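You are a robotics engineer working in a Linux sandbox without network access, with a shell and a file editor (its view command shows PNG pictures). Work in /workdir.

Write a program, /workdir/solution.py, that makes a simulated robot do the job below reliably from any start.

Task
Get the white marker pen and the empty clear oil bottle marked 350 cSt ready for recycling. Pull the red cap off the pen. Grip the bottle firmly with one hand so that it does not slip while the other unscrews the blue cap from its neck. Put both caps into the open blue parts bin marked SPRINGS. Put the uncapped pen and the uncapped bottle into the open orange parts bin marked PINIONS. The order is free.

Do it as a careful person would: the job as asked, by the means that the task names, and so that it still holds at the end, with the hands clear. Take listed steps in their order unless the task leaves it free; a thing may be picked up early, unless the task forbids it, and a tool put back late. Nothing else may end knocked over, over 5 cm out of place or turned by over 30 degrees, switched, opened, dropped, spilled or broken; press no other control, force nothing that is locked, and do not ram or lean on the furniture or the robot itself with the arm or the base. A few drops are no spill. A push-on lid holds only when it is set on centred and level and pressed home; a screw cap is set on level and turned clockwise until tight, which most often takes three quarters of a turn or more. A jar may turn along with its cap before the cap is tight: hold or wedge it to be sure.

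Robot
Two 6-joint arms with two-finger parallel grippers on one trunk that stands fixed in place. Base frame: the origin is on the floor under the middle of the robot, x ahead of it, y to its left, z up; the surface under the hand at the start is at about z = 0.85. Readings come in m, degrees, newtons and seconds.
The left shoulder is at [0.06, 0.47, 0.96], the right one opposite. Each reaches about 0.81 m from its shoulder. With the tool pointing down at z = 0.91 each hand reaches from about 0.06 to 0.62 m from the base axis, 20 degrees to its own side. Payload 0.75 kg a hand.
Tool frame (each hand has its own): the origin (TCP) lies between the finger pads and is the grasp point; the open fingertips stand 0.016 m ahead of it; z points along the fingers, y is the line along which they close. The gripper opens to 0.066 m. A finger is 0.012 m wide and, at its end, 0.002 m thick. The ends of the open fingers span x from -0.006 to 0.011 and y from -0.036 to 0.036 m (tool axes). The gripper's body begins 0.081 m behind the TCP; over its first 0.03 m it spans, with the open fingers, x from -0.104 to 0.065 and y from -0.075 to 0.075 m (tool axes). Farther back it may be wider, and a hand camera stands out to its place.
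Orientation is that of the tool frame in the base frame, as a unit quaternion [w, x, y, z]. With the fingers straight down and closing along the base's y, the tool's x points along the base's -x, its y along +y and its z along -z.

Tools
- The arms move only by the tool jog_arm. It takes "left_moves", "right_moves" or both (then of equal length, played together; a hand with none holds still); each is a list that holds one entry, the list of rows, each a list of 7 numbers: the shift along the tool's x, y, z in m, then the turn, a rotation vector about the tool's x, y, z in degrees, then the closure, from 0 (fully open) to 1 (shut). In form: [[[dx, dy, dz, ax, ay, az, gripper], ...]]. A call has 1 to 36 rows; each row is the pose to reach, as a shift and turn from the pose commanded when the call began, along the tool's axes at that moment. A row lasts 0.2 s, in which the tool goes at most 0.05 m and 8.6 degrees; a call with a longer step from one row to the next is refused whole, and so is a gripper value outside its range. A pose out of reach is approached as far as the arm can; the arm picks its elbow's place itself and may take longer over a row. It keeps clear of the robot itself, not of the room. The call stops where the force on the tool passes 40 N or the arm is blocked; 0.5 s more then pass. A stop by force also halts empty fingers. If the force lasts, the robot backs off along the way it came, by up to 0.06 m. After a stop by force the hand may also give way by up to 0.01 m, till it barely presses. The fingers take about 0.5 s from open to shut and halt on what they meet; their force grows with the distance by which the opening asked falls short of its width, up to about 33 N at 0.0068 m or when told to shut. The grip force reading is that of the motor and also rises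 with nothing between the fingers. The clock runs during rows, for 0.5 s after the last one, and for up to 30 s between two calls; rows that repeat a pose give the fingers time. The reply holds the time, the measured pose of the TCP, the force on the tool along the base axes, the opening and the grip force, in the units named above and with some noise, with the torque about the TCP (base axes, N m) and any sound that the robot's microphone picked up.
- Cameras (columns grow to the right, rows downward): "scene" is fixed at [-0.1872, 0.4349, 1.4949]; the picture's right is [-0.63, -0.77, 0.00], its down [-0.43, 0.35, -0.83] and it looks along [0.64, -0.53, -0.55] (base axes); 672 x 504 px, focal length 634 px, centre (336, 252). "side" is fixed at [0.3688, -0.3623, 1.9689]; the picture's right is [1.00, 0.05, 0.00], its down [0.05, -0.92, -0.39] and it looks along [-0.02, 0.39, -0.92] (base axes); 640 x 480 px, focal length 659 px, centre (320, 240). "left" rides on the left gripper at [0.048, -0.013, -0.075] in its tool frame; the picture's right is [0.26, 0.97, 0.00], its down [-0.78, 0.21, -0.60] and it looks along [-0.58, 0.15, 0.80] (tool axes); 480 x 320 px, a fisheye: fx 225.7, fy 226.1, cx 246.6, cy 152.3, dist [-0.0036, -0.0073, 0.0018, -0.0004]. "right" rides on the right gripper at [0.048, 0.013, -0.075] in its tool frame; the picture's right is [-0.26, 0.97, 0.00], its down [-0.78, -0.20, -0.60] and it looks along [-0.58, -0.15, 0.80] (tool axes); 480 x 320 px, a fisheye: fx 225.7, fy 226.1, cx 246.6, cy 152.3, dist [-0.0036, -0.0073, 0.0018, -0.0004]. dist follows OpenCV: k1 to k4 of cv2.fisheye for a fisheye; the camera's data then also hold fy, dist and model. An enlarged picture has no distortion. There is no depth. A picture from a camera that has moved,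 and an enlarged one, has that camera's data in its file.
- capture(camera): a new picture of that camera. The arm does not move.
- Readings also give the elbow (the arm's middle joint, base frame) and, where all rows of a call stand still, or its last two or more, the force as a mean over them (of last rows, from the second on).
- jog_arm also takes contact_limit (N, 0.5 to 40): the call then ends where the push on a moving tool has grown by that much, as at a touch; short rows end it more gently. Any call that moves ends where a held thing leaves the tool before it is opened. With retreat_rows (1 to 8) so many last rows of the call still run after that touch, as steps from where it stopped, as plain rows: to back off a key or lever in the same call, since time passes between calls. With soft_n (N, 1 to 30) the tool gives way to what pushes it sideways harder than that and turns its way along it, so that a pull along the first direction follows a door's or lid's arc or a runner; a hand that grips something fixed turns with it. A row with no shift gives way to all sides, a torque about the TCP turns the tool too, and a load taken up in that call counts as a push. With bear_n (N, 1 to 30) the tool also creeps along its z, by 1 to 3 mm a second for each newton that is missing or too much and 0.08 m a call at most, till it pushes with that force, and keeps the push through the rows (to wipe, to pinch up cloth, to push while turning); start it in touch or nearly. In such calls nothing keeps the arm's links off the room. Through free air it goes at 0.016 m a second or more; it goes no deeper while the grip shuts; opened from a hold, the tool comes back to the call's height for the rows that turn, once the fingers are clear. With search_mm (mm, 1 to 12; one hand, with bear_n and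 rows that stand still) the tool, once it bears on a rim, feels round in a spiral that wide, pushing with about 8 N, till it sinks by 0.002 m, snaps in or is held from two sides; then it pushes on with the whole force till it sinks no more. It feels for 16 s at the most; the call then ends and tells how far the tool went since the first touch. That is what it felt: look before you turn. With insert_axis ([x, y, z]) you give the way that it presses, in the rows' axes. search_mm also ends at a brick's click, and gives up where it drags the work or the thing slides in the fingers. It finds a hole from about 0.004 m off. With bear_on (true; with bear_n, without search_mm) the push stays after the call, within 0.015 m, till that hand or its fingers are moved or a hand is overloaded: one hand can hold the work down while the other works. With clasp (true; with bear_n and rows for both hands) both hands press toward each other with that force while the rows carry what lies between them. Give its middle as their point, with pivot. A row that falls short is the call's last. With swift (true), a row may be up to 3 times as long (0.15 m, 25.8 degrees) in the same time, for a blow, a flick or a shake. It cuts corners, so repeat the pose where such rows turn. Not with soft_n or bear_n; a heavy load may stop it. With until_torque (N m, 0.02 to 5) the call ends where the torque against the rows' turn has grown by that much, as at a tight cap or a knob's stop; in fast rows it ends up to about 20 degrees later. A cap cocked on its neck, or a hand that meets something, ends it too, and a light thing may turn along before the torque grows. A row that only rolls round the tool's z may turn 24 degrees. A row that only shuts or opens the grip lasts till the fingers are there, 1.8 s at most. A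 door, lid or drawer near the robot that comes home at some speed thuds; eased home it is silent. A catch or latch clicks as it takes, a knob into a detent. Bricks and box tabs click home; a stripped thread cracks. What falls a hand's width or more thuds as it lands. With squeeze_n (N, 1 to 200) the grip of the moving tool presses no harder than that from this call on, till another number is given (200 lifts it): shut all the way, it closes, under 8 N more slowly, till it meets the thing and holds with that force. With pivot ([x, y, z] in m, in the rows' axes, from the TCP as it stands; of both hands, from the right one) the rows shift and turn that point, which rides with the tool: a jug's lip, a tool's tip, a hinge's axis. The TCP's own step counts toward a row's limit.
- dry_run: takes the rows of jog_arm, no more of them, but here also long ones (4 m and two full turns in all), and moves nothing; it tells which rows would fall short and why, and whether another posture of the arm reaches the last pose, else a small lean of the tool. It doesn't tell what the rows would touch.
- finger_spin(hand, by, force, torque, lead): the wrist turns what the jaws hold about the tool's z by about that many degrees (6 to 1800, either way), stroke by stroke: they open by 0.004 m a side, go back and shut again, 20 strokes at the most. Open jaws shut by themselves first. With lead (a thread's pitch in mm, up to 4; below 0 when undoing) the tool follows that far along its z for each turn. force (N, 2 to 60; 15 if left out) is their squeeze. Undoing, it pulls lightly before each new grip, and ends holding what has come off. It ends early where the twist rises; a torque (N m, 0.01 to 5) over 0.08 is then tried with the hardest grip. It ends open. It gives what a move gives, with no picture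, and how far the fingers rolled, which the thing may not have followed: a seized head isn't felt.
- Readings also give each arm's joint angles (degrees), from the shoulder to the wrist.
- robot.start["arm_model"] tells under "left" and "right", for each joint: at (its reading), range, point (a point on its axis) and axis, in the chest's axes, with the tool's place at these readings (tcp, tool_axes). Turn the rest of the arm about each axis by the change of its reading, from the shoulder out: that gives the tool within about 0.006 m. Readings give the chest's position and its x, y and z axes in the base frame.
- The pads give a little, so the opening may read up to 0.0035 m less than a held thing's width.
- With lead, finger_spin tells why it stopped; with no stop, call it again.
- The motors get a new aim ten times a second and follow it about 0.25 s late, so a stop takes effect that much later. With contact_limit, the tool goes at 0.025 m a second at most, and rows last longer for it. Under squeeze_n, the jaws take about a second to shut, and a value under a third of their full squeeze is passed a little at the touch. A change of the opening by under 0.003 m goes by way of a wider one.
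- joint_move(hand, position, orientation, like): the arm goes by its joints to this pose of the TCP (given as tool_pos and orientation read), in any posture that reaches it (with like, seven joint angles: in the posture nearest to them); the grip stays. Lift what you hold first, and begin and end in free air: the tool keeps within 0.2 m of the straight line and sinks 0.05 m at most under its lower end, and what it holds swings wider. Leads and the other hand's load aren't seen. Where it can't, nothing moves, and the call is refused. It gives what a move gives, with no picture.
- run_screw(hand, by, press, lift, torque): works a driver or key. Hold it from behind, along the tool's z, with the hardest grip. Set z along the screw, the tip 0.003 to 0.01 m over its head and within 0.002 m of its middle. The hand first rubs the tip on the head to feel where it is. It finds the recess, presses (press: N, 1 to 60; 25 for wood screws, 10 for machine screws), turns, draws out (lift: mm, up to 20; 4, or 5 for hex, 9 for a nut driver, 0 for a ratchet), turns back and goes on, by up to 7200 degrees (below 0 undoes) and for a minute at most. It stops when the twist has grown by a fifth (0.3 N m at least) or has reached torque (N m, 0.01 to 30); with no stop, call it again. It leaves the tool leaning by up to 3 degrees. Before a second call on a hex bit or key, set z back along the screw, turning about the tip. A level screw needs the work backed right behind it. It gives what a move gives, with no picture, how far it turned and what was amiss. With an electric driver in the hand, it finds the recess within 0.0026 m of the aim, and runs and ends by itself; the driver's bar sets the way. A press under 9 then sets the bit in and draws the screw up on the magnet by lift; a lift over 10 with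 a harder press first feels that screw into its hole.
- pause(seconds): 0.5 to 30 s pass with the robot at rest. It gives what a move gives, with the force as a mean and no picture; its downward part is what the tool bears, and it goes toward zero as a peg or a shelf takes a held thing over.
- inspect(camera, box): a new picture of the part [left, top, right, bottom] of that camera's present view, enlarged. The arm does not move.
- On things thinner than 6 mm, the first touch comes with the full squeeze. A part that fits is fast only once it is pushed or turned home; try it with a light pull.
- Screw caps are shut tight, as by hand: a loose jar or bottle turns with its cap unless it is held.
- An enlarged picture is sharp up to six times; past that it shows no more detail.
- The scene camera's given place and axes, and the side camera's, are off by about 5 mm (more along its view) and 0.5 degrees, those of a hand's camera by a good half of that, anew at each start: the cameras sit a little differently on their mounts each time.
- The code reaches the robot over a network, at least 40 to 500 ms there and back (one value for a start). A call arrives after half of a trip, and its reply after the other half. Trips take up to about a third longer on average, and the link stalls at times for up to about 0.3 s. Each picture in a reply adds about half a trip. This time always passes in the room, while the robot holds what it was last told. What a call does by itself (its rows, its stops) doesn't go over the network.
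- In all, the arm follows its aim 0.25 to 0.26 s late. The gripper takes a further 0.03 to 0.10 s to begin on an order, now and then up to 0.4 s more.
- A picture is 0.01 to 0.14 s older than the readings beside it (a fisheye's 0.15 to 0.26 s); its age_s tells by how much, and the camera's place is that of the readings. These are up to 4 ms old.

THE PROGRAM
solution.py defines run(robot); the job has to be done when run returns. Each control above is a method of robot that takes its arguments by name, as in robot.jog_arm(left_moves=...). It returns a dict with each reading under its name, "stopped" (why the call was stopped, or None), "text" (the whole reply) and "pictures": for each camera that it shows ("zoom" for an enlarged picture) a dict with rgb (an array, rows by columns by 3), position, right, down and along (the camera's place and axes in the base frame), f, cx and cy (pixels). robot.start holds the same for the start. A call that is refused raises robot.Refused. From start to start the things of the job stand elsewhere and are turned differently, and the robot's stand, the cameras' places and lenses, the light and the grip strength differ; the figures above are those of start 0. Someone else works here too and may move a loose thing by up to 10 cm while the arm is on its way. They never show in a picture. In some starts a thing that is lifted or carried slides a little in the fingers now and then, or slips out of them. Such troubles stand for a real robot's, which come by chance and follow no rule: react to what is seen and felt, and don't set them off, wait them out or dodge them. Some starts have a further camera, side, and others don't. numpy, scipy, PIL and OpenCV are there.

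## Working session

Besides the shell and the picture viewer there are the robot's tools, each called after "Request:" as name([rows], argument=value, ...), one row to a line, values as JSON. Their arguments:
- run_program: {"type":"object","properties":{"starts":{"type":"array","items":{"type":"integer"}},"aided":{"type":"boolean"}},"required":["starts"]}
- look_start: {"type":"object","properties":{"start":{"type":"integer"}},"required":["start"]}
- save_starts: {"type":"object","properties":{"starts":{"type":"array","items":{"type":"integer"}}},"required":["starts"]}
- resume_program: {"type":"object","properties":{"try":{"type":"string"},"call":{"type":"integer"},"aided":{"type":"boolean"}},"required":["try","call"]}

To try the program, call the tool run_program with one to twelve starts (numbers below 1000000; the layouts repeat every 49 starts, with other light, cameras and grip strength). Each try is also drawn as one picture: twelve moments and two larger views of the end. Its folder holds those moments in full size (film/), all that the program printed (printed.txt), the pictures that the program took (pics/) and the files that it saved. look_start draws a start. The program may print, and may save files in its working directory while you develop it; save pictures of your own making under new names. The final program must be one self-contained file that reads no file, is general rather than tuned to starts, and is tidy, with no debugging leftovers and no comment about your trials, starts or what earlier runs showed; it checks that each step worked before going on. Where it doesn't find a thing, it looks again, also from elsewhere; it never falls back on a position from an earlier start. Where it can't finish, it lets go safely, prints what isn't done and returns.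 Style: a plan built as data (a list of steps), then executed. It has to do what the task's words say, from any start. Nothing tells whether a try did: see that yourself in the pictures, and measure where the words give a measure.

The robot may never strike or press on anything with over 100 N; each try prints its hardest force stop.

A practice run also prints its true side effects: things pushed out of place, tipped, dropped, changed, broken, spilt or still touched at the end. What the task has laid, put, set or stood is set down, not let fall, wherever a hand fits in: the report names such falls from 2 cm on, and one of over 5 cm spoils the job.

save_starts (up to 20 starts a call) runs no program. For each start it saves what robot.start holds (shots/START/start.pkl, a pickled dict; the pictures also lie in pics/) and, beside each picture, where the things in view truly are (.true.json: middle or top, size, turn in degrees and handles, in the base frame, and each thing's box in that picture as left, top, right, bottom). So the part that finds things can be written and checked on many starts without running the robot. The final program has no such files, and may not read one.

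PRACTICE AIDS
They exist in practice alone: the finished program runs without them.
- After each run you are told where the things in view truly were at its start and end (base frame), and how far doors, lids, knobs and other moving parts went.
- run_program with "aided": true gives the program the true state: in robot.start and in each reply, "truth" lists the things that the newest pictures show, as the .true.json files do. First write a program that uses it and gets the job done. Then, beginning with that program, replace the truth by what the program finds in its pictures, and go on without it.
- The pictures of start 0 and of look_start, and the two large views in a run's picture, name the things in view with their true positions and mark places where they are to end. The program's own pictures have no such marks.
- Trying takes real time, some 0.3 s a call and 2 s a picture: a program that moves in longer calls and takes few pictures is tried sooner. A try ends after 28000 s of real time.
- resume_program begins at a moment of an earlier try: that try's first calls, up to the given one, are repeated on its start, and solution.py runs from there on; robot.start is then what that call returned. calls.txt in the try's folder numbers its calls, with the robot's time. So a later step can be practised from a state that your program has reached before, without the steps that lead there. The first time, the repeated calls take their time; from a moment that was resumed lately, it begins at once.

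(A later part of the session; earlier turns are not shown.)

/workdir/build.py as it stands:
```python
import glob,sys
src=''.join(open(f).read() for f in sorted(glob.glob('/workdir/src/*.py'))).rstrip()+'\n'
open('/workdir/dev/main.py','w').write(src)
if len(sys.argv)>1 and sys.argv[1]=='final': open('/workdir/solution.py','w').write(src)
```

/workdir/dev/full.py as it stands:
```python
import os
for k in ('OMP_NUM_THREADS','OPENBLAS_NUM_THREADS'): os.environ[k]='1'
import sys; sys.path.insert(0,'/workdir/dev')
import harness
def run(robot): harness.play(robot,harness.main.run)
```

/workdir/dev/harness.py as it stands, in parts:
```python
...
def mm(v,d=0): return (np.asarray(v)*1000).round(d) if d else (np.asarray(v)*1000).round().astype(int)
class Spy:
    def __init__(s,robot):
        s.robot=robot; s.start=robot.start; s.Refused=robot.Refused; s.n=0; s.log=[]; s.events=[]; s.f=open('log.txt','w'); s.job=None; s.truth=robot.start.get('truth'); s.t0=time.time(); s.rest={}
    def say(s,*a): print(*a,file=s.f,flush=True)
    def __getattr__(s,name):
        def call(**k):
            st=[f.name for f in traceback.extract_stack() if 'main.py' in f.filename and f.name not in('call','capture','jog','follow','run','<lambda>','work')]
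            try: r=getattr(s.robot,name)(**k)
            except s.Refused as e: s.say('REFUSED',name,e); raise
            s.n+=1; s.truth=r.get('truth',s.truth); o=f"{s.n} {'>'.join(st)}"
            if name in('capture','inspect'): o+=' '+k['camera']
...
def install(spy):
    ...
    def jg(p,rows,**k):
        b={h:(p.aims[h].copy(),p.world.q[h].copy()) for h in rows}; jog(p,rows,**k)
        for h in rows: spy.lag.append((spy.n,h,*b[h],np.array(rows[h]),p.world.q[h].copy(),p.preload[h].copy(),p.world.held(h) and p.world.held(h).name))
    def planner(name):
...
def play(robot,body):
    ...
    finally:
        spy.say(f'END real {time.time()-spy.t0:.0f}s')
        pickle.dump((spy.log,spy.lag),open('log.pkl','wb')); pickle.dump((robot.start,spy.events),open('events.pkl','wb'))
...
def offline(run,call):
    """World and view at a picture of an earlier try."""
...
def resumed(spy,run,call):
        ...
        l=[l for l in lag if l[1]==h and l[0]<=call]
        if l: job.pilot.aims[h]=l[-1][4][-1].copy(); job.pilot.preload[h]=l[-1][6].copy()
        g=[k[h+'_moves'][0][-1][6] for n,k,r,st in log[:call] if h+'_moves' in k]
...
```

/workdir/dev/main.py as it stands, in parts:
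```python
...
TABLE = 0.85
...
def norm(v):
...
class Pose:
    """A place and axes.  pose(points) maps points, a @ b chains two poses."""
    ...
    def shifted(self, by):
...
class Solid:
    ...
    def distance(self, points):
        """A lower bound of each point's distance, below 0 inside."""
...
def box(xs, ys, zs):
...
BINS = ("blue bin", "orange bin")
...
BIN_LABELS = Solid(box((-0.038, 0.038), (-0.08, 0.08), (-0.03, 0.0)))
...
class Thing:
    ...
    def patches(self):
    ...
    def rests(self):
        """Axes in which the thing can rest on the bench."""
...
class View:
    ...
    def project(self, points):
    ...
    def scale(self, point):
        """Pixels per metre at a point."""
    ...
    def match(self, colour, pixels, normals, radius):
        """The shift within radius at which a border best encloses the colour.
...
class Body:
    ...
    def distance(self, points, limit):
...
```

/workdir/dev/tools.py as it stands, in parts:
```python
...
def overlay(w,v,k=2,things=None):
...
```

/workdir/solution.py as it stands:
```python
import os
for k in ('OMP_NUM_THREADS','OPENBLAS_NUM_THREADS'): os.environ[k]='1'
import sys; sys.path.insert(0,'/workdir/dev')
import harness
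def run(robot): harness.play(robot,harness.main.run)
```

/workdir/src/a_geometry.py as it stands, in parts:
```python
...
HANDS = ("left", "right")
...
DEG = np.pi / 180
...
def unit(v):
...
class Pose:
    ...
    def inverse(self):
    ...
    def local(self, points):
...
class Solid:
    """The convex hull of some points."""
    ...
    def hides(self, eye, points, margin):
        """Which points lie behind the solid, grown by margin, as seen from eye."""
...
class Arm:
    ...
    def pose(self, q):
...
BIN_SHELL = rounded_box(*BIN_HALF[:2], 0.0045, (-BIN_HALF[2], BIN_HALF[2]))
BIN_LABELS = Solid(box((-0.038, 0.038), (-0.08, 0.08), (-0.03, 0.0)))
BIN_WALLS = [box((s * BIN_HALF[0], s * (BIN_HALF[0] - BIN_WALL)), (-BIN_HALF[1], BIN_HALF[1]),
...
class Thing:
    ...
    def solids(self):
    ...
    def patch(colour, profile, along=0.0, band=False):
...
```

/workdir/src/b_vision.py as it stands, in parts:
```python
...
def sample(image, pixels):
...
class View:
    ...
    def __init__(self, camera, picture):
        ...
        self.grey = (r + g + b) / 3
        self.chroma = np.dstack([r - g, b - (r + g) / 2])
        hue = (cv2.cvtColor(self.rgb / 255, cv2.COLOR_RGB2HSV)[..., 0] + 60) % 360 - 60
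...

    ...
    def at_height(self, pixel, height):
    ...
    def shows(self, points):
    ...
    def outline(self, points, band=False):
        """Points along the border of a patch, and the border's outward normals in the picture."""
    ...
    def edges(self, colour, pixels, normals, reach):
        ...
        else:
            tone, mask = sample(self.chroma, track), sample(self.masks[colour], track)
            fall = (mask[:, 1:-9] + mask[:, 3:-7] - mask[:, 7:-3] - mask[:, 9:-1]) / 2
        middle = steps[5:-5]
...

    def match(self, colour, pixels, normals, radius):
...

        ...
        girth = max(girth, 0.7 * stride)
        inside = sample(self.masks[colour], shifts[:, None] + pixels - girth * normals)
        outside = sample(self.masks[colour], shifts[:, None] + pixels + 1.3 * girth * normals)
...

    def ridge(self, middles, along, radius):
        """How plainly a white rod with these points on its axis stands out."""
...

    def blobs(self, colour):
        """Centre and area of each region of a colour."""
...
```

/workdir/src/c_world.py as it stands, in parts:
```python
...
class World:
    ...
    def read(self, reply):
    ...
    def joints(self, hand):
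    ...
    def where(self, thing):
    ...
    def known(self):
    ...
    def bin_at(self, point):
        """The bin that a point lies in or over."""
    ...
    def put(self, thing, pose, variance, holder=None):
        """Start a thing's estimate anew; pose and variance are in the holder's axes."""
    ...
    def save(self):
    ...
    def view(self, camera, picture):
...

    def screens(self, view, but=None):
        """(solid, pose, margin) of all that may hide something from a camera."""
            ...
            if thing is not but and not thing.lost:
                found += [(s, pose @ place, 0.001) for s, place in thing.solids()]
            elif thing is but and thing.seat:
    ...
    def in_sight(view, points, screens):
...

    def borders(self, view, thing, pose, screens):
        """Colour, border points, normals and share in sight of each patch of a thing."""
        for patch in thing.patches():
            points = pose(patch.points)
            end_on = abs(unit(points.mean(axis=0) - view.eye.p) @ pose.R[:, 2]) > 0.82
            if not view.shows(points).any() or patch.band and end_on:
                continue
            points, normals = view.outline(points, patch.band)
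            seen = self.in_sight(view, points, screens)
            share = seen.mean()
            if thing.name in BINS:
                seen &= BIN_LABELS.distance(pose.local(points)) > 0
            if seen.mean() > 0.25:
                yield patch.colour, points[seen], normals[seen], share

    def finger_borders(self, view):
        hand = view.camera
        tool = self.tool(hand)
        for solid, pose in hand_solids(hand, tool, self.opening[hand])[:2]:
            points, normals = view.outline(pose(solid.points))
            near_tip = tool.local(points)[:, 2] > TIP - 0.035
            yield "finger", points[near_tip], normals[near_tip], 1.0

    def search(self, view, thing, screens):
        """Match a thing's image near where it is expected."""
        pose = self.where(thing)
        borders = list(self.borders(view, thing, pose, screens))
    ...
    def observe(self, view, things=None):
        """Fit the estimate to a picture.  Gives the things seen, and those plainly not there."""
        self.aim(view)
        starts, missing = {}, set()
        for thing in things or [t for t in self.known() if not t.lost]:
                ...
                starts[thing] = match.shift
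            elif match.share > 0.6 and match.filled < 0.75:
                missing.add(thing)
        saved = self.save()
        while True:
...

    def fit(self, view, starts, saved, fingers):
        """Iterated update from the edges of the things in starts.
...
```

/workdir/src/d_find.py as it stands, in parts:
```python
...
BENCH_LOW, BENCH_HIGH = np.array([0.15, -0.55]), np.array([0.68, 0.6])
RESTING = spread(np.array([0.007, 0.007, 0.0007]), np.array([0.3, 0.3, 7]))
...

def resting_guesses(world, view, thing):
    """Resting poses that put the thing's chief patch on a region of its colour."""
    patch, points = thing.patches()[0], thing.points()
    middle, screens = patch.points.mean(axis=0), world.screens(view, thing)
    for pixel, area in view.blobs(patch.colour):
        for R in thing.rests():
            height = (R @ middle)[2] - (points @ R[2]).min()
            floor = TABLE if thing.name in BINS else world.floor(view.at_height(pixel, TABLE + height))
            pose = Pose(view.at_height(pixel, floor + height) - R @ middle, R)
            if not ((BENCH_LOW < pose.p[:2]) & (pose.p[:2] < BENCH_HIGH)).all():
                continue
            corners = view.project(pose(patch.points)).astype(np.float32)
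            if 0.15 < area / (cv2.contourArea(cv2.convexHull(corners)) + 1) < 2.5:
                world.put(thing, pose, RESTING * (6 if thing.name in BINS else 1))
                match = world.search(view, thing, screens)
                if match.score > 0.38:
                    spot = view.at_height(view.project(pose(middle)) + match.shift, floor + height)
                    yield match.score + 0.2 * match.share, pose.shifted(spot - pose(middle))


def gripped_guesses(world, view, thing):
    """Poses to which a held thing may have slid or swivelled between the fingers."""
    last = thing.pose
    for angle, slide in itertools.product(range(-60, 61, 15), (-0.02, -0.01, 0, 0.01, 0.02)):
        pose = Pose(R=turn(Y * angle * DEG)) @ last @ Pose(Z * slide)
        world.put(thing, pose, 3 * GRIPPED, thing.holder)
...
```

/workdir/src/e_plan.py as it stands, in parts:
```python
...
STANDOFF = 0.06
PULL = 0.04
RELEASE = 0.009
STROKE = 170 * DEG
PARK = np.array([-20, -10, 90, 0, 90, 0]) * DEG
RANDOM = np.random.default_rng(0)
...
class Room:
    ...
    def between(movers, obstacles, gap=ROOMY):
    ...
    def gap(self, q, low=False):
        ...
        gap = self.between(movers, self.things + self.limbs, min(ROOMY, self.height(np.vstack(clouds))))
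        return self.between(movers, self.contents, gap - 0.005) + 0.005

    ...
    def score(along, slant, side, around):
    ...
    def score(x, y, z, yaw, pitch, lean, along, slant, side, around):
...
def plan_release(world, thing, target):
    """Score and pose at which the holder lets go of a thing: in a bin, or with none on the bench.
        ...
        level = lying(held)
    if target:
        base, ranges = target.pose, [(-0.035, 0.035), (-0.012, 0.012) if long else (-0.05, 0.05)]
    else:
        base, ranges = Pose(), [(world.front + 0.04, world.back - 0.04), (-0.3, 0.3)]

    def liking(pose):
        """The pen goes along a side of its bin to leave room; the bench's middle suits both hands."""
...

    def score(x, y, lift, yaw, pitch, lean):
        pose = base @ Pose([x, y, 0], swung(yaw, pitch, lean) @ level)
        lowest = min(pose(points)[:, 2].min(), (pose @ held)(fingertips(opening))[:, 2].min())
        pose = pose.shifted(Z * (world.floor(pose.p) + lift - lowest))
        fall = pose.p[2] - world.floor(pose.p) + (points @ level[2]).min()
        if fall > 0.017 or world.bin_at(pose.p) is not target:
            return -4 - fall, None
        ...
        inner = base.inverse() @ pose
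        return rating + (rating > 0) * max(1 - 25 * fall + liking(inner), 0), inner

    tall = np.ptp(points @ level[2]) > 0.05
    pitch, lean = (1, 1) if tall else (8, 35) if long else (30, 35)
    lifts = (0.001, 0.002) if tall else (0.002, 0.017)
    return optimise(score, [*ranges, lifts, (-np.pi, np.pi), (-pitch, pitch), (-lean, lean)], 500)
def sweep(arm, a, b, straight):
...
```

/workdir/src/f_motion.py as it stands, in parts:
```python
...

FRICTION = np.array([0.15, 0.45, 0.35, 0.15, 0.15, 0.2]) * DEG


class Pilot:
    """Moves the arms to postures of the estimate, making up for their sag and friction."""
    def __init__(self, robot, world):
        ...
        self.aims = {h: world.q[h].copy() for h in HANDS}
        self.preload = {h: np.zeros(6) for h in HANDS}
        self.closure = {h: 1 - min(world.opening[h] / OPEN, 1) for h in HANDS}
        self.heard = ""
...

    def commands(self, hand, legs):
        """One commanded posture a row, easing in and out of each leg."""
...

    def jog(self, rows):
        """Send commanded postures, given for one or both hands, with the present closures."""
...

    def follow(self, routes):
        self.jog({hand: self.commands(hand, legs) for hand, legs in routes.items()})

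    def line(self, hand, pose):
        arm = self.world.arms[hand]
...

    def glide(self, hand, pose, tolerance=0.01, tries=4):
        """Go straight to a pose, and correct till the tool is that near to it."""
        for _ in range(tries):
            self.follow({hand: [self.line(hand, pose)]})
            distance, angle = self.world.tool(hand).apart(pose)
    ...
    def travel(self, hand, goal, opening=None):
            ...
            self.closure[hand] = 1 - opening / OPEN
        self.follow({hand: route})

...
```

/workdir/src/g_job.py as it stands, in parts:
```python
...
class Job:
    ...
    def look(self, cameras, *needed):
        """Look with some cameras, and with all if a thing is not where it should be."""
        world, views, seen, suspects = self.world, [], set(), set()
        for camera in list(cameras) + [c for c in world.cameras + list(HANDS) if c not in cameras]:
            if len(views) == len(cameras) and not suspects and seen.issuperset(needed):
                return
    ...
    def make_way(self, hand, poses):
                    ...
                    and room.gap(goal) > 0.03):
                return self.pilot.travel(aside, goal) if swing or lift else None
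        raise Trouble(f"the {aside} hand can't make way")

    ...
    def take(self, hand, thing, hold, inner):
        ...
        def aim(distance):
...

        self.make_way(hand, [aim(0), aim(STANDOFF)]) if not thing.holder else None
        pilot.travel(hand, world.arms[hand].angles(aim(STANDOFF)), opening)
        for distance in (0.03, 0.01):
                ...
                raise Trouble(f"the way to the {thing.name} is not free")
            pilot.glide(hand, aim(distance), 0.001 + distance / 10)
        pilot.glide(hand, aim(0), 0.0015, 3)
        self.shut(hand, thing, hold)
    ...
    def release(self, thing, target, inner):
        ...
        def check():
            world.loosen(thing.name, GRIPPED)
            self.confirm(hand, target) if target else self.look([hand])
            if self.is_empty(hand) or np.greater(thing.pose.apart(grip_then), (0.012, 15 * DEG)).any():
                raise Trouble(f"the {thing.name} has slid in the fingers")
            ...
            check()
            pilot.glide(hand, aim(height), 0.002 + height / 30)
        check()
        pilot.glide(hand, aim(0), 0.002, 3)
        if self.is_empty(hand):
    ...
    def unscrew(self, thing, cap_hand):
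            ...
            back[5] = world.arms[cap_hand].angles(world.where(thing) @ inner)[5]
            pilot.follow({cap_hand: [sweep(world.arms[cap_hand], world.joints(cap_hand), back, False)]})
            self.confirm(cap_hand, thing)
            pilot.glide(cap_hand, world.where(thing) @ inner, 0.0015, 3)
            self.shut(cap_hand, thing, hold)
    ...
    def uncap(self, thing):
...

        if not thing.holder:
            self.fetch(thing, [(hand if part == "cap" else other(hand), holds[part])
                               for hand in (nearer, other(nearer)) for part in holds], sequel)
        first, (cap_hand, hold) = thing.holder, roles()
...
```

```bash
cd /workdir && cp -r src /tmp/src_017 && python3 - <<'E'
import re
def sub(f,a,b):
    s=open('src/'+f).read(); assert s.count(a)==1,(f,a,s.count(a)); open('src/'+f,'w').write(s.replace(a,b))
# ---- friction learning
sub('f_motion.py','''FRICTION = np.array([0.15, 0.45, 0.35, 0.15, 0.15, 0.2]) * DEG


class Pilot:''','''FRICTION = np.array([0.17, 0.8, 0.45, 0.17, 0.17, 0.18]) * DEG


class Lag:
    """How far each joint of an arm trails its command: by its sag, plus or minus its friction."""

    def __init__(self):
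        self.sag, self.friction = np.zeros(6), FRICTION.copy()
        self.P = np.array([np.diag([DEG, 0.4 * f]) ** 2 for f in FRICTION])

    def learn(self, lag, ways, moved):
        """Update from the lag after a move that each joint ended in a way of -1, 1 or none."""
        self.P[:, 0, 0] += (0.3 * DEG) ** 2 * min(1, moved / (30 * DEG))
        for j in np.flatnonzero(ways):
            h = np.array([1, ways[j]])
            variance = h @ self.P[j] @ h + (0.2 * DEG) ** 2
            gain = self.P[j] @ h / variance
            miss = lag[j] - self.sag[j] - ways[j] * self.friction[j]
            step = gain * np.clip(miss, -2.5 * np.sqrt(variance), 2.5 * np.sqrt(variance))
            self.sag[j] += step[0]
            self.friction[j] = max(self.friction[j] + step[1], 0.05 * DEG)
            self.P[j] -= variance * np.outer(gain, gain)


class Pilot:''')
sub('f_motion.py','''        self.preload = {h: np.zeros(6) for h in HANDS}
''','''        self.lags = {h: Lag() for h in HANDS}
''')
s=open('src/f_motion.py').read()
a=s.index('    def commands('); b=s.index('    def jog(')
s=s[:a]+'''    def follow(self, hand, legs):
        """Go through the postures of each leg, easing in and out of it."""
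        world, arm, lag = self.world, self.world.arms[hand], self.lags[hand]
        start, rows = world.q[hand], [self.aims[hand]]
        q, offset = world.joints(hand), lag.sag - world.errors[hand + " joints"]
        preload = self.aims[hand] - start - lag.sag
        for leg in legs:
            knots = [rows[-1]]
            for goal in leg:
                preload = (preload + 8 * (goal - q)).clip(-lag.friction, lag.friction)
                knots.append(goal + offset + preload)
                q = goal
            poses = [arm.pose(knot) for knot in knots]
            steps = [max(np.array(a.apart(b)) / (0.04, 7.5 * DEG)) + 1e-6 for a, b in zip(poses, poses[1:])]
            ends = np.cumsum([0] + steps)
            count = int(ends[-1] + 2.99)
            speed = np.minimum(np.arange(1, count + 1), np.arange(count, 0, -1)).clip(0, 3)
            marks = np.cumsum(speed) / speed.sum() * ends[-1]
            rows += list(np.column_stack([np.interp(marks, ends, column) for column in np.transpose(knots)]))
        driven = (abs(preload) == lag.friction) & (abs(q - world.joints(hand)) > 0.15 * DEG)
        self.jog({hand: rows[1:]})
        lag.learn(self.aims[hand] - world.q[hand], np.sign(preload) * driven, abs(world.q[hand] - start).max())

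'''+s[b:]
s=s.replace('''    def follow(self, routes):
        self.jog({hand: self.commands(hand, legs) for hand, legs in routes.items()})

''','')
s=s.replace('self.follow({hand: [self.line(hand, pose)]})','self.follow(hand, [self.line(hand, pose)])').replace('self.follow({hand: route})','self.follow(hand, route)')
s=s.replace('tolerance=0.01, tries=4','tolerance=0.01, tries=3')
open('src/f_motion.py','w').write(s)
sub('g_job.py','pilot.follow({cap_hand: [sweep(world.arms[cap_hand], world.joints(cap_hand), back, False)]})','pilot.follow(cap_hand, [sweep(world.arms[cap_hand], world.joints(cap_hand), back, False)])')
sub('g_job.py','pilot.glide(hand, aim(distance), 0.001 + distance / 10)\n        pilot.glide(hand, aim(0), 0.0015, 3)','pilot.glide(hand, aim(distance), 0.002 + distance / 10)\n        pilot.glide(hand, aim(0), 0.0025, 2)')
sub('g_job.py','pilot.glide(cap_hand, world.where(thing) @ inner, 0.0015, 3)','pilot.glide(cap_hand, world.where(thing) @ inner, 0.002)')
sub('g_job.py','pilot.glide(hand, aim(height), 0.002 + height / 30)\n        check()\n        pilot.glide(hand, aim(0), 0.002, 3)','pilot.glide(hand, aim(height), 0.0025 + height / 30)\n        check()\n        pilot.glide(hand, aim(0), 0.004, 2)')
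# ---- looking
sub('g_job.py','''        for camera in list(cameras) + [c for c in world.cameras + list(HANDS) if c not in cameras]:
            if len(views) == len(cameras) and not suspects and seen.issuperset(needed):''','''        holders = [thing.holder for thing in needed if thing.holder]
        for camera in dict.fromkeys([*cameras, *holders, *world.cameras, *HANDS]):
            if len(views) >= len(cameras) and not suspects and seen.issuperset(needed):''')
sub('g_job.py','"""Look with some cameras, and with all if a thing is not where it should be."""','"""Look with some cameras; with more till the needed things are seen; with all if one is amiss."""')
sub('g_job.py','''        self.make_way(hand, [aim(0), aim(STANDOFF)]) if not thing.holder else None
''','''        if not thing.holder:
            self.make_way(hand, [aim(0), aim(STANDOFF)])
''')
sub('g_job.py','''                return self.pilot.travel(aside, goal) if swing or lift else None
''','''                if swing or lift:
                    self.pilot.travel(aside, goal)
                return
''')
sub('g_job.py','''            self.confirm(hand, target) if target else self.look([hand])
''','''            if target:
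                self.confirm(hand, target)
            else:
                self.look([hand])
''')
sub('c_world.py','def screens(self, view, but=None):','def screens(self, view, but=None, margin=0.001):')
sub('c_world.py','found += [(s, pose @ place, 0.001) for s, place in thing.solids()]','found += [(s, pose @ place, margin) for s, place in thing.solids()]')
sub('c_world.py','''            seen = self.in_sight(view, points, screens)
            share = seen.mean()
''','''            seen = self.in_sight(view, points, screens) & ~self.blends_in(view, thing, patch.colour, points)
            share = seen.mean()
''')
sub('c_world.py','if seen.mean() > 0.25:','if seen.mean() > 0.25 or seen.sum() > 20:')
sub('c_world.py','''    def borders(self''','''    def blends_in(self, view, thing, colour, points):
        """Which points of a thing have a bin of their own colour behind them."""
        backdrop = self.things.get(colour + " bin", thing)
        if backdrop is thing or backdrop.pose is None:
            return np.zeros(len(points), bool)
        eye, beyond = backdrop.pose.local(view.eye.p), backdrop.pose.local(points + unit(points - view.eye.p))
        return BIN_HULL.hides(eye, beyond, 0.004)

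    def borders(self''')
sub('c_world.py','''            elif match.share > 0.6 and match.filled < 0.75:
                missing.add(thing)''','''            elif match.share > 0.6 and match.filled < 0.75:
                if self.search(view, thing, self.screens(view, thing, 0.006)).share > 0.6:
                    missing.add(thing)''')
sub('a_geometry.py','BIN_LABELS =','BIN_HULL = Solid(BIN_SHELL)\nBIN_LABELS =')
# ---- release
sub('e_plan.py','return self.between(movers, self.contents, gap - 0.005) + 0.005','return min(gap, 0.002 + 4 * self.between(movers, self.contents, gap))')
sub('e_plan.py','''        if fall > 0.017 or world.bin_at(pose.p) is not target:''','''        if fall > LONGEST_FALL or world.bin_at(pose.p) is not target:''')
sub('e_plan.py','''        return rating + (rating > 0) * max(1 - 25 * fall + liking(inner), 0), inner
''','''        gentle = 1 - 25 * fall - 200 * max(fall - SHORT_FALL, 0)
        return rating + (rating > 0) * max(gentle + liking(inner) + 6, 0), inner
''')
sub('e_plan.py','lifts = (0.001, 0.002) if tall else (0.002, 0.017)','lifts = (0.001, 0.002) if tall else (0.002, 0.024)')
sub('e_plan.py','RELEASE = 0.009\n','RELEASE = 0.009\nSHORT_FALL, LONGEST_FALL = 0.015, 0.038\n')
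s=open('dev/harness.py').read()
s=s.replace("p.preload[h].copy(),p.world","__import__('copy').deepcopy(vars(p.lags[h])),p.world").replace("job.pilot.preload[h]=l[-1][6].copy()","isinstance(l[-1][6],dict) and vars(job.pilot.lags[h]).update(l[-1][6])")
s=s.replace("            try: r=getattr(s.robot,name)(**k)\n","            t1=time.time()\n            try: r=getattr(s.robot,name)(**k)\n").replace("            s.n+=1; s.truth","            s.wall[name]=s.wall.get(name,0)+time.time()-t1; s.n+=1; s.truth").replace("s.rest={}","s.rest={}; s.wall={}")
s=s.replace("spy.say(f'END real {time.time()-spy.t0:.0f}s')","spy.say(f'END real {time.time()-spy.t0:.0f}s cpu {time.process_time():.0f}',{k:round(v) for k,v in spy.wall.items()},spy.job and {h:(l.friction/DEG).round(2).tolist() for h,l in spy.job.pilot.lags.items()})")
open('dev/harness.py','w').write(s)
E
python3 build.py && cp dev/full.py solution.py && export OMP_NUM_THREADS=1 && cat > dev/t15.py <<'E'
from harness import *
from tools import *
w,v=offline('017',120); print([ [t.name for t in s] for s in w.observe(v)])
w,v=offline('017',53); print([ [t.name for t in s] for s in w.observe(v)])
w,v=offline('017',65); print([ [t.name for t in s] for s in w.observe(v)])
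for call,n,b in ((56,'pen','orange bin'),(135,'bottle','orange bin'),(135,'blue cap','blue bin'),(117,'blue cap','blue bin')):
  w,v=offline('017',call); t=w.things[n]
  for k in range(2):
    t0=time.time(); s,p=plan_release(w,t,w.things[b]); print(n,round(s,2),mm(p.p),p.R[:,2].round(2),'tool z',(p@t.pose.inverse()).R[:,2].round(2),round(time.time()-t0,1))
E
cd dev && python3 t15.py
```

```text
[['blue bin', 'red cap'], []]
[['blue bin'], ['red cap']]
[['orange bin', 'pen'], []]
pen 8.21 [ 6 -2 -1] [0. 1. 0.] tool z [ 0.1  0.2 -1. ] 2.8
pen 8.37 [-14  -2  -3] [-0.   1.  -0.1] tool z [-0.3  0.1 -0.9] 1.7
bottle 7.04 [-2  7 15] [ 0.2 -1.  -0. ] tool z [ 0.1  0.1 -1. ] 1.4
bottle 7.79 [ 3  8 11] [-0.1 -1.  -0. ] tool z [-0.   0.1 -1. ] 1.6
blue cap 7.18 [11 20  5] [0.6 0.1 0.8] tool z [ 0.  0. -1.] 1.5
blue cap 6.79 [ 1 36  5] [-0.   0.6  0.8] tool z [ 0.  0. -1.] 1.5
blue cap 8.37 [-2 20 -9] [ 0. -0.  1.] tool z [-0.  0. -1.] 1.4
blue cap 8.33 [ 4 23 -7] [-0.1 -0.1  1. ] tool z [ 0.1  0.1 -1. ] 1.8
```

```bash
cd /workdir/dev && export OMP_NUM_THREADS=1 && cat > t16.py <<'E'
from harness import *
from tools import *
run,call,name=sys.argv[1],int(sys.argv[2]),sys.argv[3]
w,v=offline(run,call); t=w.things[name]; print(w.search(v,t,w.screens(v,t)),w.search(v,t,w.screens(v,t,.006)))
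c=v.project(w.where(t).p); r=int(sys.argv[4]) if len(sys.argv)>4 else 40; k=max(1,240//r)
def crop(im,k): 
    im=cv2.copyMakeBorder(im,r*k,r*k,r*k,r*k,cv2.BORDER_CONSTANT); x,y=(c*k).astype(int); return im[y:y+2*r*k,x:x+2*r*k]
m=np.dstack([v.masks['blue'],v.masks['orange'],v.masks['red']])*255
cv2.imwrite('/tmp/m.png',np.hstack([crop(overlay(w,v,k),k),crop(cv2.resize(m.astype(np.uint8),None,fx=k,fy=k,interpolation=0),k)]))
E
python3 t16.py 017 53 "red cap"
```

```text
Match(shift=array([-6., -2.]), score=np.float32(0.7306463), filled=np.float32(0.7306463), share=np.float64(0.2894736842105263)) Match(shift=None, score=0.0, filled=0.0, share=0.0)
```

View /tmp/m.png

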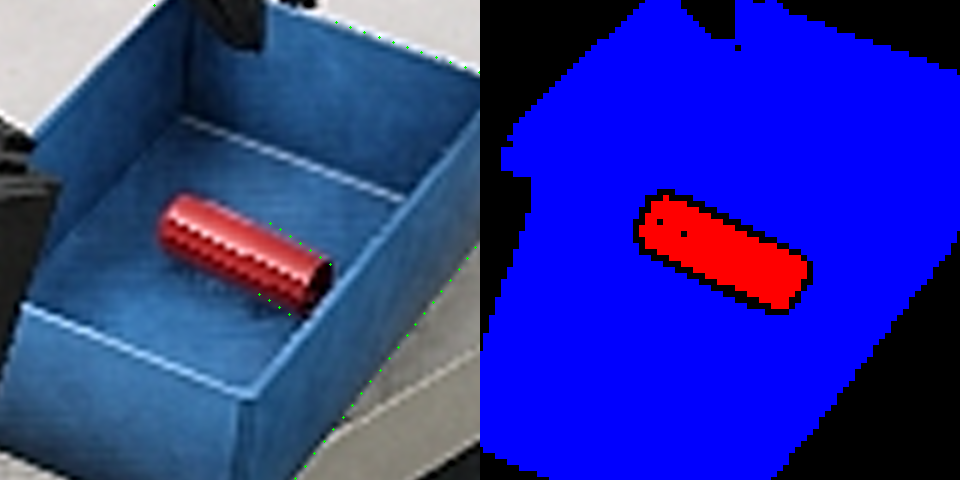

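```bash
cd /workdir && cat > dev/ed.py <<'E'
def sub(f,a,b):
    s=open('/workdir/src/'+f).read(); assert s.count(a)==1,(f,a,s.count(a)); open('/workdir/src/'+f,'w').write(s.replace(a,b))
def between(f,a,b,new):
    s=open('/workdir/src/'+f).read(); assert s.count(a)==1,(f,a,s.count(a)); i=s.index(a); j=s.index(b,i) if b else len(s); open('/workdir/src/'+f,'w').write(s[:i]+new+s[j:])
E
cd dev && python3 - <<'E'
from ed import *
between('c_world.py','        starts, missing = {}, set()','    def fit(','''        starts, plain = {}, set()
        for thing in things or [t for t in self.known() if not t.lost]:
            match = self.search(view, thing, self.screens(view, thing))
            if match.score > 0.38:
                starts[thing] = match.shift
            if match.share > 0.6 and (match.score > 0.38 or match.filled < 0.75):
                plain.add(thing)
        saved = self.save()
        while True:
            support, surprise = self.fit(view, starts, saved, fingers=not things)
            worst = min(support, key=support.get, default=None)
            if worst and support[worst] > 0.5 and max(surprise.values()) > 30:
                worst = max(surprise, key=surprise.get)
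                plain.add(worst)
            elif not worst or support[worst] > 0.5:
                break
            del starts[worst]
        return set(starts), {t for t in plain - set(starts)
                             if self.search(view, t, self.screens(view, t, 0.006)).share > 0.4}

''')
sub('e_plan.py','return min(gap, 0.002 + 4 * self.between(movers, self.contents, gap))','return min(gap, 0.012 + 4 * self.between(movers, self.contents, gap))')
sub('e_plan.py','''    def score(x, y, lift, yaw, pitch, lean):
        pose = base''','''    def score(x, y, lift, yaw, pitch, lean):
        if target and long:
            yaw = np.copysign(np.pi / 2, yaw) + 0.2 * (abs(yaw) - np.pi / 2)
        pose = base''')
E
cd .. && python3 build.py && cd dev && OMP_NUM_THREADS=1 python3 t15.py
```

```text
[['blue bin', 'red cap'], []]
[['blue bin'], []]
[['pen', 'orange bin'], []]
pen 8.37 [16 -1 -3] [ 0.  -1.  -0.1] tool z [ 0.3 -0.1 -0.9] 2.0
pen 8.41 [-16   0  -3] [-0.   1.  -0.1] tool z [-0.3  0.1 -0.9] 1.8
bottle 7.91 [ 3 -7 10] [-0.   1.   0.1] tool z [ 0.1  0.  -1. ] 1.5
bottle 7.97 [0 8 4] [-0.  -1.   0.1] tool z [-0. -0. -1.] 1.5
blue cap 7.1 [11 20  5] [ 0.6 -0.1  0.8] tool z [ 0. -0. -1.] 1.4
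blue cap 7.0 [ 20 -12   5] [ 0.6 -0.1  0.8] tool z [ 0. -0. -1.] 1.9
blue cap 8.28 [-15  21  -5] [ 0.2 -0.   1. ] tool z [-0.3  0.1 -1. ] 2.2
blue cap 8.3 [-12  18  -6] [ 0. -0.  1.] tool z [-0.  0. -1.] 2.5
```

Request:
run_program(starts=[1,3], aided=true)

```text
start 1: the program ran to its end; ended at 213 s after 130 calls; force stops 0; side effects: none; picture: runs/018_start1/film.png
truly, at the start (base frame, m): marker pen middle [0.46, -0.009, 0.858], turned 0.0 degrees; marker cap middle [0.46, -0.062, 0.859], turned 0.0 degrees; parts bin middle [0.342, -0.003, 0.875], turned 71.0 degrees; parts bin middle [0.305, 0.192, 0.875], turned 17.0 degrees; damper oil bottle middle [0.454, 0.301, 0.905], turned -93.0 degrees; oil bottle cap middle [0.454, 0.301, 0.955], turned -93.0 degrees; rear axle middle [0.599, 0.092, 0.904], turned to 0.0 degrees (shut 0.0, open 360.0); dusting brush middle [0.588, -0.394, 0.858], turned -20.0 degrees; wheel hub middle [0.599, 0.054, 0.904], turned to 0.0 degrees (shut 0.0, open 360.0); pinion gear middle [0.621, 0.067, 0.907], turned to -0.0 degrees (shut 0.0, open 360.0)
truly, at the end (base frame, m): marker pen middle [0.339, 0.206, 0.863], turned 16.0 degrees; marker cap middle [0.365, -0.009, 0.862], turned -171.0 degrees; parts bin middle [0.342, -0.003, 0.875], turned 71.0 degrees; parts bin middle [0.307, 0.192, 0.875], turned 17.0 degrees; damper oil bottle middle [0.305, 0.184, 0.873], turned 17.0 degrees; oil bottle cap middle [0.329, 0.016, 0.862], turned -120.0 degrees; battery pack middle [0.6, 0.52, 0.862], turned -83.0 degrees; pocket lap timer middle [0.62, 0.69, 0.859], turned -90.0 degrees; microfibre cloth middle [0.623, -0.687, 0.853], its own corners [[0.513, -0.594, 0.853], [0.528,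 -0.79, 0.853], [0.726, -0.776, 0.856], [0.711, -0.58, 0.853]], 100% lying open; dusting brush middle [0.588, -0.394, 0.858], turned -20.0 degrees; battery pack middle [0.668, 0.475, 0.862], turned -86.0 degrees; transmitter steering wheel middle [0.767, 0.63, 1.005], turned to 0.0 degrees (shut 0.0, open 35.0); sponge middle [0.7, -0.5, 0.869]
truly, parts that move: rear axle turns from 0 (shut) to 360 (open) degrees: 0 at the start, 0 to 0 on the way, 0 at the end; wheel hub turns from 0 (shut) to 360 (open) degrees: 0 at the start, 0 to 0 on the way, 0 at the end; pinion gear turns from 0 (shut) to 360 (open) degrees: -0 at the start, -0 to -0 on the way, -0 at the end; transmitter steering wheel turns from 0 (shut) to 35 (open) degrees: 0 at the start, 0 to 0 on the way, 0 at the end
Done: both caps are in the blue bin, the pen and the bottle in the orange bin.

start 3: the program ran to its end; ended at 207 s after 131 calls; force stops 0; side effects: none; picture: runs/018_start3/film.png
truly, at the start (base frame, m): marker pen middle [0.46, -0.059, 0.858], turned 0.0 degrees; marker cap middle [0.46, -0.112, 0.859], turned 0.0 degrees; parts bin middle [0.298, -0.121, 0.875], turned 31.0 degrees; parts bin middle [0.297, 0.189, 0.875], turned 161.0 degrees; damper oil bottle middle [0.444, 0.141, 0.905], turned -46.0 degrees; oil bottle cap middle [0.444, 0.141, 0.955], turned -46.0 degrees; rear axle middle [0.599, 0.042, 0.904], turned to 0.0 degrees (shut 0.0, open 360.0); battery pack middle [0.6, 0.47, 0.862], turned -83.0 degrees; cleaning swab middle [0.665, 0.302, 0.855], turned -22.0 degrees; wheel hub middle [0.599, 0.004, 0.904], turned to 0.0 degrees (shut 0.0, open 360.0); battery pack middle [0.668, 0.425, 0.862], turned -86.0 degrees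; plus battery lead middle [0.703, 0.078, 0.914]; minus battery lead middle [0.701, 0.069, 0.903]; model car chassis middle [0.723, 0.05, 0.918], turned -90.0 degrees; car stand middle [0.69, 0.056, 0.877], turned -90.0 degrees; gear grease lid middle [0.742, 0.156, 0.884], turned -87.0 degrees
truly, at the end (base frame, m): marker pen middle [0.261, 0.197, 0.862], turned -18.0 degrees; marker cap middle [0.31, -0.149, 0.863], turned 136.0 degrees; parts bin middle [0.297, -0.121, 0.875], turned 31.0 degrees; parts bin middle [0.293, 0.189, 0.875], turned 161.0 degrees; damper oil bottle middle [0.292, 0.183, 0.873], turned 161.0 degrees; oil bottle cap middle [0.288, -0.119, 0.862], turned 155.0 degrees; battery pack middle [0.6, 0.47, 0.862], turned -83.0 degrees; pocket lap timer middle [0.62, 0.64, 0.859], turned -90.0 degrees; dusting brush middle [0.588, -0.444, 0.858], turned -20.0 degrees; microfibre cloth middle [0.623, -0.737, 0.853], its own corners [[0.513, -0.644, 0.853], [0.528, -0.841, 0.853], [0.726, -0.826, 0.856], [0.711, -0.63, 0.853]], 100% lying open; sponge middle [0.7, -0.55, 0.869]; battery pack middle [0.668, 0.425, 0.862], turned -86.0 degrees; spur gear middle [0.61, -0.304, 0.859], turned -90.0 degrees
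truly, parts that move: rear axle turns from 0 (shut) to 360 (open) degrees: 0 at the start, 0 to 0 on the way, 0 at the end; wheel hub turns from 0 (shut) to 360 (open) degrees: 0 at the start, 0 to 0 on the way, 0 at the end; transmitter steering wheel turns from 0 (shut) to 35 (open) degrees: 0 at the start, 0 to 0 on the way, 0 at the end; transmitter power switch slides from 0 (shut) to 10 (open) mm: 0 at the start, 0 to 0 on the way, 0 at the end; tie rod turns from -15 (shut) to 15 (open) degrees: 0 at the start, 0 to 0 on the way, 0 at the end; car power switch slides from 0 (shut) to 4 (open) mm: 0 at the start, 0 to 0 on the way, 0 at the end
Done: both caps are in the blue bin, the pen and the bottle in the orange bin.
```

```bash
cd /workdir && cat > dev/brief.sh <<'E'
#!/bin/bash
# brief.sh RUNPREFIX
for d in /workdir/runs/$1*; do echo "== $(basename $d)"; awk '/^[0-9]/{n=$1} /##|MISSING|STOP|REFUSED|Error|END|FIND .* moved|FIND .* False|PLAN .* -[0-9]|HEARD [^p]/{print n": "$0}' $d/log.txt | sed -e 's/ err [a-z ]*\[[^]]*\]//g' | cut -c1-${2:-200}; done
E
chmod +x dev/brief.sh; dev/brief.sh 018 260; grep -c " off " runs/018_*/log.txt; grep " off " runs/018_start1/log.txt | tr -s ' \n' ' '; echo; grep -n -A12 "PLAN release blue" runs/018_start1/log.txt | cut -c1-100; ls runs/018_start1/ov | tail -22 | tr '\n' ' '; ls runs/018_start3/ov | tail -22 | tr '\n' ' '
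```

```text
== 018_start1
128:    seen red cap,blue bin,bottle,orange bin MISSING pen
130:    FIND pen True 1s at [333 210 861] z[-0.1  1.  -0. ] ev 0.28 moved [ 5  6 -6] 
130: ## Done: both caps are in the blue bin, the pen and the bottle in the orange bin.
130: END real 668s cpu 45 {'capture': 118, 'jog_arm': 501} {'left': [0.14, 1.11, 0.41, 0.19, 0.13, 0.16], 'right': [0.15, 1.24, 0.49, 0.15, 0.23, 0.18]}
== 018_start3
129:    seen blue bin,bottle,red cap MISSING orange bin
131:    FIND orange bin True 2s at [297 190 875] z[-0.  0.  1.] ev 0.43 moved [0 0 0] 
131: ## Done: both caps are in the blue bin, the pen and the bottle in the orange bin.
131: END real 658s cpu 45 {'capture': 119, 'jog_arm': 492} {'left': [0.13, 1.03, 0.51, 0.22, 0.22, 0.23], 'right': [0.12, 1.08, 0.53, 0.18, 0.24, 0.19]}
runs/018_start1/log.txt:9
runs/018_start3/log.txt:15
 off [ 0 -2 2] 0.4deg off [1 0 2] 0.3deg off [ 0 0 -2] 0.2deg off [-1 0 -2] 0.2deg off [-1 0 -2] 0.4deg off [ 0 -1 -2] 0.2deg off [ 0 0 -2] 0.3deg off [-1 0 -3] 0.7deg off [2 2 3] 0.3deg 
164:   PLAN release blue cap blue bin 8.40 2s
165-98 stow>release>make_way>travel L7 p[484 269 981] F[-13   9  -3] w34.6 t169
166-99 stow>release>travel R17 p[330   6 940] F[ -9 -16  -1] w24.2 t173
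167-100 stow>release>check>confirm>look right 
168-   seen blue bin,red cap tool[ 2 -1  0] err red cap[ 5 -2  0] err bottle[0 0 2] err blue cap[ 3 
169-101 stow>release>glide R3 p[329   8 914] F[3 6 6] w24.2 t175
170-   off [-1  0 -3] 0.7deg
171-102 stow>release>check>confirm>look right 
172-   seen blue bin,red cap err red cap[ 5 -2  0] err bottle[1 0 1] err blue cap[ 3 -2  1]
173-103 stow>release>glide R3 p[330   6 883] F[3 7 7] w24.2 t176
174-104 stow>release>check>confirm>look right 
175-   seen blue bin,red cap err red cap[ 5 -2  0] err bottle[1 1 1] err blue cap[ 4 -2  1]
176-105 stow>release>glide R3 p[332   9 874] F[-3 -6  4] w24.2 t178
076_right.jpg 078_right.jpg 088_right.jpg 094_left.jpg 095_right.jpg 096_scene.jpg 097_side.jpg 100_right.jpg 102_right.jpg 104_right.jpg 109_right.jpg 110_scene.jpg 111_side.jpg 115_left.jpg 116_scene.jpg 118_left.jpg 120_left.jpg 125_left.jpg 127_scene.jpg 128_side.jpg 129_left.jpg 130_right.jpg 074_left.jpg 076_right.jpg 078_right.jpg 088_right.jpg 096_left.jpg 097_right.jpg 098_scene.jpg 099_side.jpg 102_right.jpg 104_right.jpg 106_right.jpg 111_right.jpg 112_scene.jpg 113_side.jpg 117_left.jpg 119_left.jpg 121_left.jpg 126_left.jpg 128_scene.jpg 129_side.jpg 130_left.jpg 131_right.jpg 
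```

```bash
cd /workdir/dev && export OMP_NUM_THREADS=1 && cat > t17.py <<'E'
from harness import *
from tools import *
rows=[]
for spec in sys.argv[1:]:
    run,call=spec.split(':'); w,v=offline(run,int(call)); t=w.things['blue cap']; p=w.where(t).p
    c=v.project(p); r=int(v.scale(p)*0.05); 
    def crop(im):
        im=cv2.copyMakeBorder(im,r,r,r,r,cv2.BORDER_CONSTANT); x,y=c.astype(int); return cv2.resize(im[y:y+2*r,x:x+2*r],(200,200),interpolation=cv2.INTER_CUBIC)
    R,G,B=cv2.GaussianBlur(v.rgb,(0,0),0.7).transpose(2,0,1)
    f1=(B-G)/(B+G+10); f2=(B-R)/(B+R+10)
    cm=lambda f,a,b: cv2.applyColorMap(((f-a)/(b-a)*255).clip(0,255).astype(np.uint8),cv2.COLORMAP_JET)
    rows.append(np.vstack([crop(v.rgb[...,::-1].clip(0,255).astype(np.uint8)),crop(cm(f1,0,.4)),crop(cm(f2,0,.8))]))
cv2.imwrite('/tmp/m.png',np.hstack(rows))
E
python3 t17.py 018_start1:109 018_start1:127 018_start1:128 018_start3:111 018_start3:128 018_start3:129 018_start1:104
```

```text
(no output)
```

View /tmp/m.png

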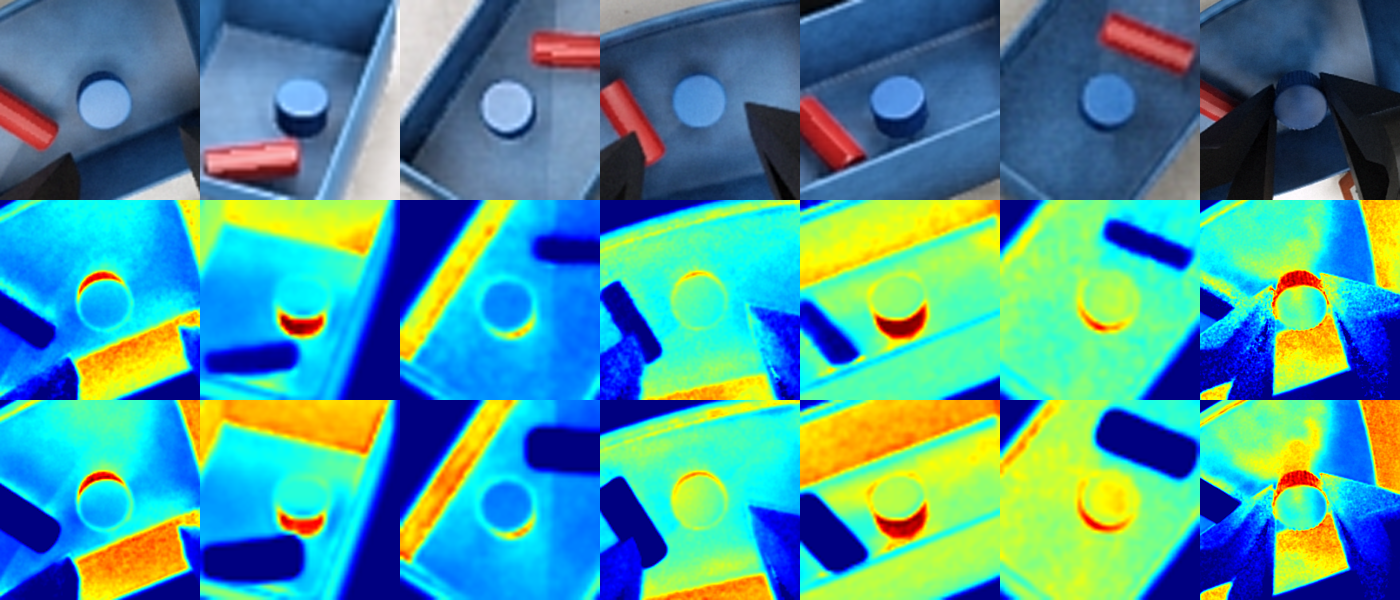

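```bash
cd /workdir/dev && export OMP_NUM_THREADS=1 && python3 - <<'E'
from ed import *
sub('b_vision.py','''        else:
            tone, mask = sample(self.chroma''','''        elif colour == "contour":
            tone = sample(self.shade, track)
            fall = np.minimum(norm(tone[:, 7:-3] - tone[:, 3:-7]) / 0.2, 3)
        else:
            tone, mask = sample(self.chroma''')
sub('b_vision.py','''        self.chroma = np''','''        self.shade = np.log(cv2.GaussianBlur(self.rgb, (0, 0), 0.6) + 25)
        self.chroma = np''')
between('b_vision.py','        inside = sample(self.masks[colour], shifts','    def ridge','''        places = shifts[:, None] + pixels
        if colour == "contour":
            across, along = (norm(sample(self.shade, places + girth * way) - sample(self.shade, places - girth * way))
                             for way in (normals, normals[:, ::-1] * [1, -1]))
            inside = ((across - 1.5 * along) / 0.12).clip(0, 1).mean(axis=1)
            score = 1.6 * inside - 0.7
        else:
            inside = sample(self.masks[colour], places - girth * normals).mean(axis=1)
            score = inside - 0.7 * sample(self.masks[colour], places + 1.3 * girth * normals).mean(axis=1)
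        best = np.argmax(score - 0.05 * norm(shifts) / max(radius, 1))
        return shifts[best], score[best], inside[best]

''')
between('c_world.py','    def blends_in(','    def finger_borders','''    def borders(self, view, thing, pose, screens):
        """Colour, border points, normals and share in sight of each patch of a thing.

        Colour tells nothing in front of a bin of that colour.  What lies in it is told by its contour.
        """
        for colour, points, band in thing.patches():
            points = pose(points)
            end_on = abs(unit(points.mean(axis=0) - view.eye.p) @ pose.R[:, 2]) > 0.82
            if not view.shows(points).any() or band and end_on:
                continue
            points, normals = view.outline(points, band)
            seen = self.in_sight(view, points, screens)
            backdrop = self.things.get(colour + " bin", thing)
            if backdrop is not thing and backdrop.pose and not band:
                if not thing.holder and self.bin_at(pose.p) is backdrop:
                    colour = "contour"
                else:
                    beyond = backdrop.pose.local(points + unit(points - view.eye.p))
                    seen &= ~BIN_HULL.hides(backdrop.pose.local(view.eye.p), beyond, 0.004)
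            share = seen.mean()
            if thing.name in BINS:
                seen &= BIN_LABELS.distance(pose.local(points)) > 0
            if seen.mean() > (0.6 if colour == "contour" else 0.25) or seen.sum() > 50:
                yield colour, points[seen], normals[seen], share

''')
sub('c_world.py','''            if seen.mean() > (0.6 if colour == "contour" else 0.25) or seen.sum() > 50:''','''            if seen.mean() > 0.6 or colour != "contour" and (seen.mean() > 0.25 or seen.sum() > 20):''')
between('d_find.py','def resting_guesses','def gripped_guesses','''def resting_guesses(world, view, thing):
    """Resting poses that put the thing's chief patch on a region of its colour, or in a bin of it."""
    patch, points = thing.patches()[0], thing.points()
    middle, screens = patch.points.mean(axis=0), world.screens(view, thing)
    regions, backdrop = view.blobs(patch.colour), world.things.get(patch.colour + " bin", thing)
    if backdrop is not thing and not backdrop.lost and view.shows(backdrop.pose.p):
        inside = backdrop.pose(box((-0.017, 0.017), (-0.045, -0.015, 0.015, 0.045), [-0.012]))
        regions += [(pixel, None) for pixel in view.project(inside)]
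    for pixel, area in regions:
        for R in thing.rests():
            height = (R @ middle)[2] - (points @ R[2]).min()
            floor = TABLE if thing.name in BINS else world.floor(view.at_height(pixel, TABLE + height))
            pose = Pose(view.at_height(pixel, floor + height) - R @ middle, R)
            if not ((BENCH_LOW < pose.p[:2]) & (pose.p[:2] < BENCH_HIGH)).all():
                continue
            corners = view.project(pose(patch.points)).astype(np.float32)
            if not area or 0.15 < area / (cv2.contourArea(cv2.convexHull(corners)) + 1) < 2.5:
                world.put(thing, pose, RESTING * (6 if thing.name in BINS else 1))
                match = world.search(view, thing, screens)
                if match.score > 0.38:
                    spot = view.at_height(view.project(pose(middle)) + match.shift, floor + height)
                    yield match.score + 0.2 * match.share, pose.shifted(spot - pose(middle))


''')
E
cd .. && python3 build.py && cd dev && cat > t18.py <<'E'
from harness import *
from tools import *
import glob
for run,calls in (('018_start1',(109,110,111,127,128,96,97,52,51)),('018_start3',(111,112,113,128,129,98,99,50,48)),('017',(52,75,76,152,153))):
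  for c in calls:
    w,v=offline(run,c); w.observe(v); t=w.things['blue cap']; o=''
    present=t.pose is not None and not t.holder
    if present: m=w.search(v,t,w.screens(v,t)); o=f'search {m.score:.2f} share {m.share:.2f}'
    old=t.pose; t.pose=t.holder=None; t0=time.time(); b=w.things['blue bin']
    g=sorted([(s,p) for s,p in resting_guesses(w,v,t) if w.bin_at(p.p) is b],key=lambda e:-e[0])
    print(run,c,v.camera,present,o,[(round(float(s),2),mm(p.p-old.p).tolist() if present else '',round(p.R[2,2])) for s,p in g[:2]],round(time.time()-t0,1))
E
python3 t18.py
```

```text
018_start1 109 right True search 0.83 share 1.00 [(0.95, [0, -1, 0], 1), (0.81, [-1, -2, 5], 0)] 0.9
018_start1 110 scene True search 0.73 share 0.92 [(1.01, [5, 0, 4], 0), (0.95, [4, 0, 4], 0)] 0.7
018_start1 111 side True search 0.00 share 0.00 [(0.78, [-4, 9, 3], 0), (0.66, [-6, 10, 3], 0)] 0.7
018_start1 127 scene True search 0.75 share 0.96 [(0.94, [-2, 1, -1], 1), (0.93, [5, 0, 4], 0)] 0.6
018_start1 128 side True search 0.82 share 1.00 [(1.02, [-3, -3, -1], 1), (1.01, [-3, -2, -1], 1)] 0.8
018_start1 96 scene False  [(0.61, '', 0), (0.61, '', 0)] 0.6
018_start1 97 side False  [(0.9, '', 0), (0.89, '', 0)] 0.9
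018_start1 52 left False  [] 0.3
018_start1 51 left False  [] 0.3
018_start3 111 right True search 0.81 share 1.00 [(1.04, [1, 0, 1], 1), (1.02, [0, -1, 1], 1)] 0.7
018_start3 112 scene True search 0.00 share 0.00 [(0.86, [44, -54, -3], 1), (0.85, [49, -53, 2], 0)] 0.5
018_start3 113 side True search 0.00 share 0.00 [(0.83, [9, -15, 2], 0), (0.71, [10, -13, 2], 0)] 1.0
018_start3 128 scene True search 0.76 share 0.94 [(1.01, [2, 0, 3], 0), (0.98, [-3, -1, -2], 1)] 0.6
018_start3 129 side True search 0.82 share 1.00 [(1.04, [0, 1, -3], 1), (0.96, [1, -1, 2], 0)] 1.6
018_start3 98 scene False  [(0.79, '', 0), (0.79, '', 0)] 0.4
018_start3 99 side False  [(0.85, '', 0), (0.79, '', 0)] 1.5
018_start3 50 left False  [] 0.7
018_start3 48 side False  [] 1.7
017 52 right False  [(0.97, '', 0), (0.94, '', 0)] 1.4
017 75 scene False  [(0.77, '', 0), (0.74, '', 0)] 0.7
017 76 side False  [(0.97, '', 0), (0.92, '', 0)] 1.9
017 152 scene False  [(0.74, '', 1), (0.74, '', 0)] 1.1
017 153 side False  [(0.93, '', 0), (0.89, '', 0)] 1.6
```

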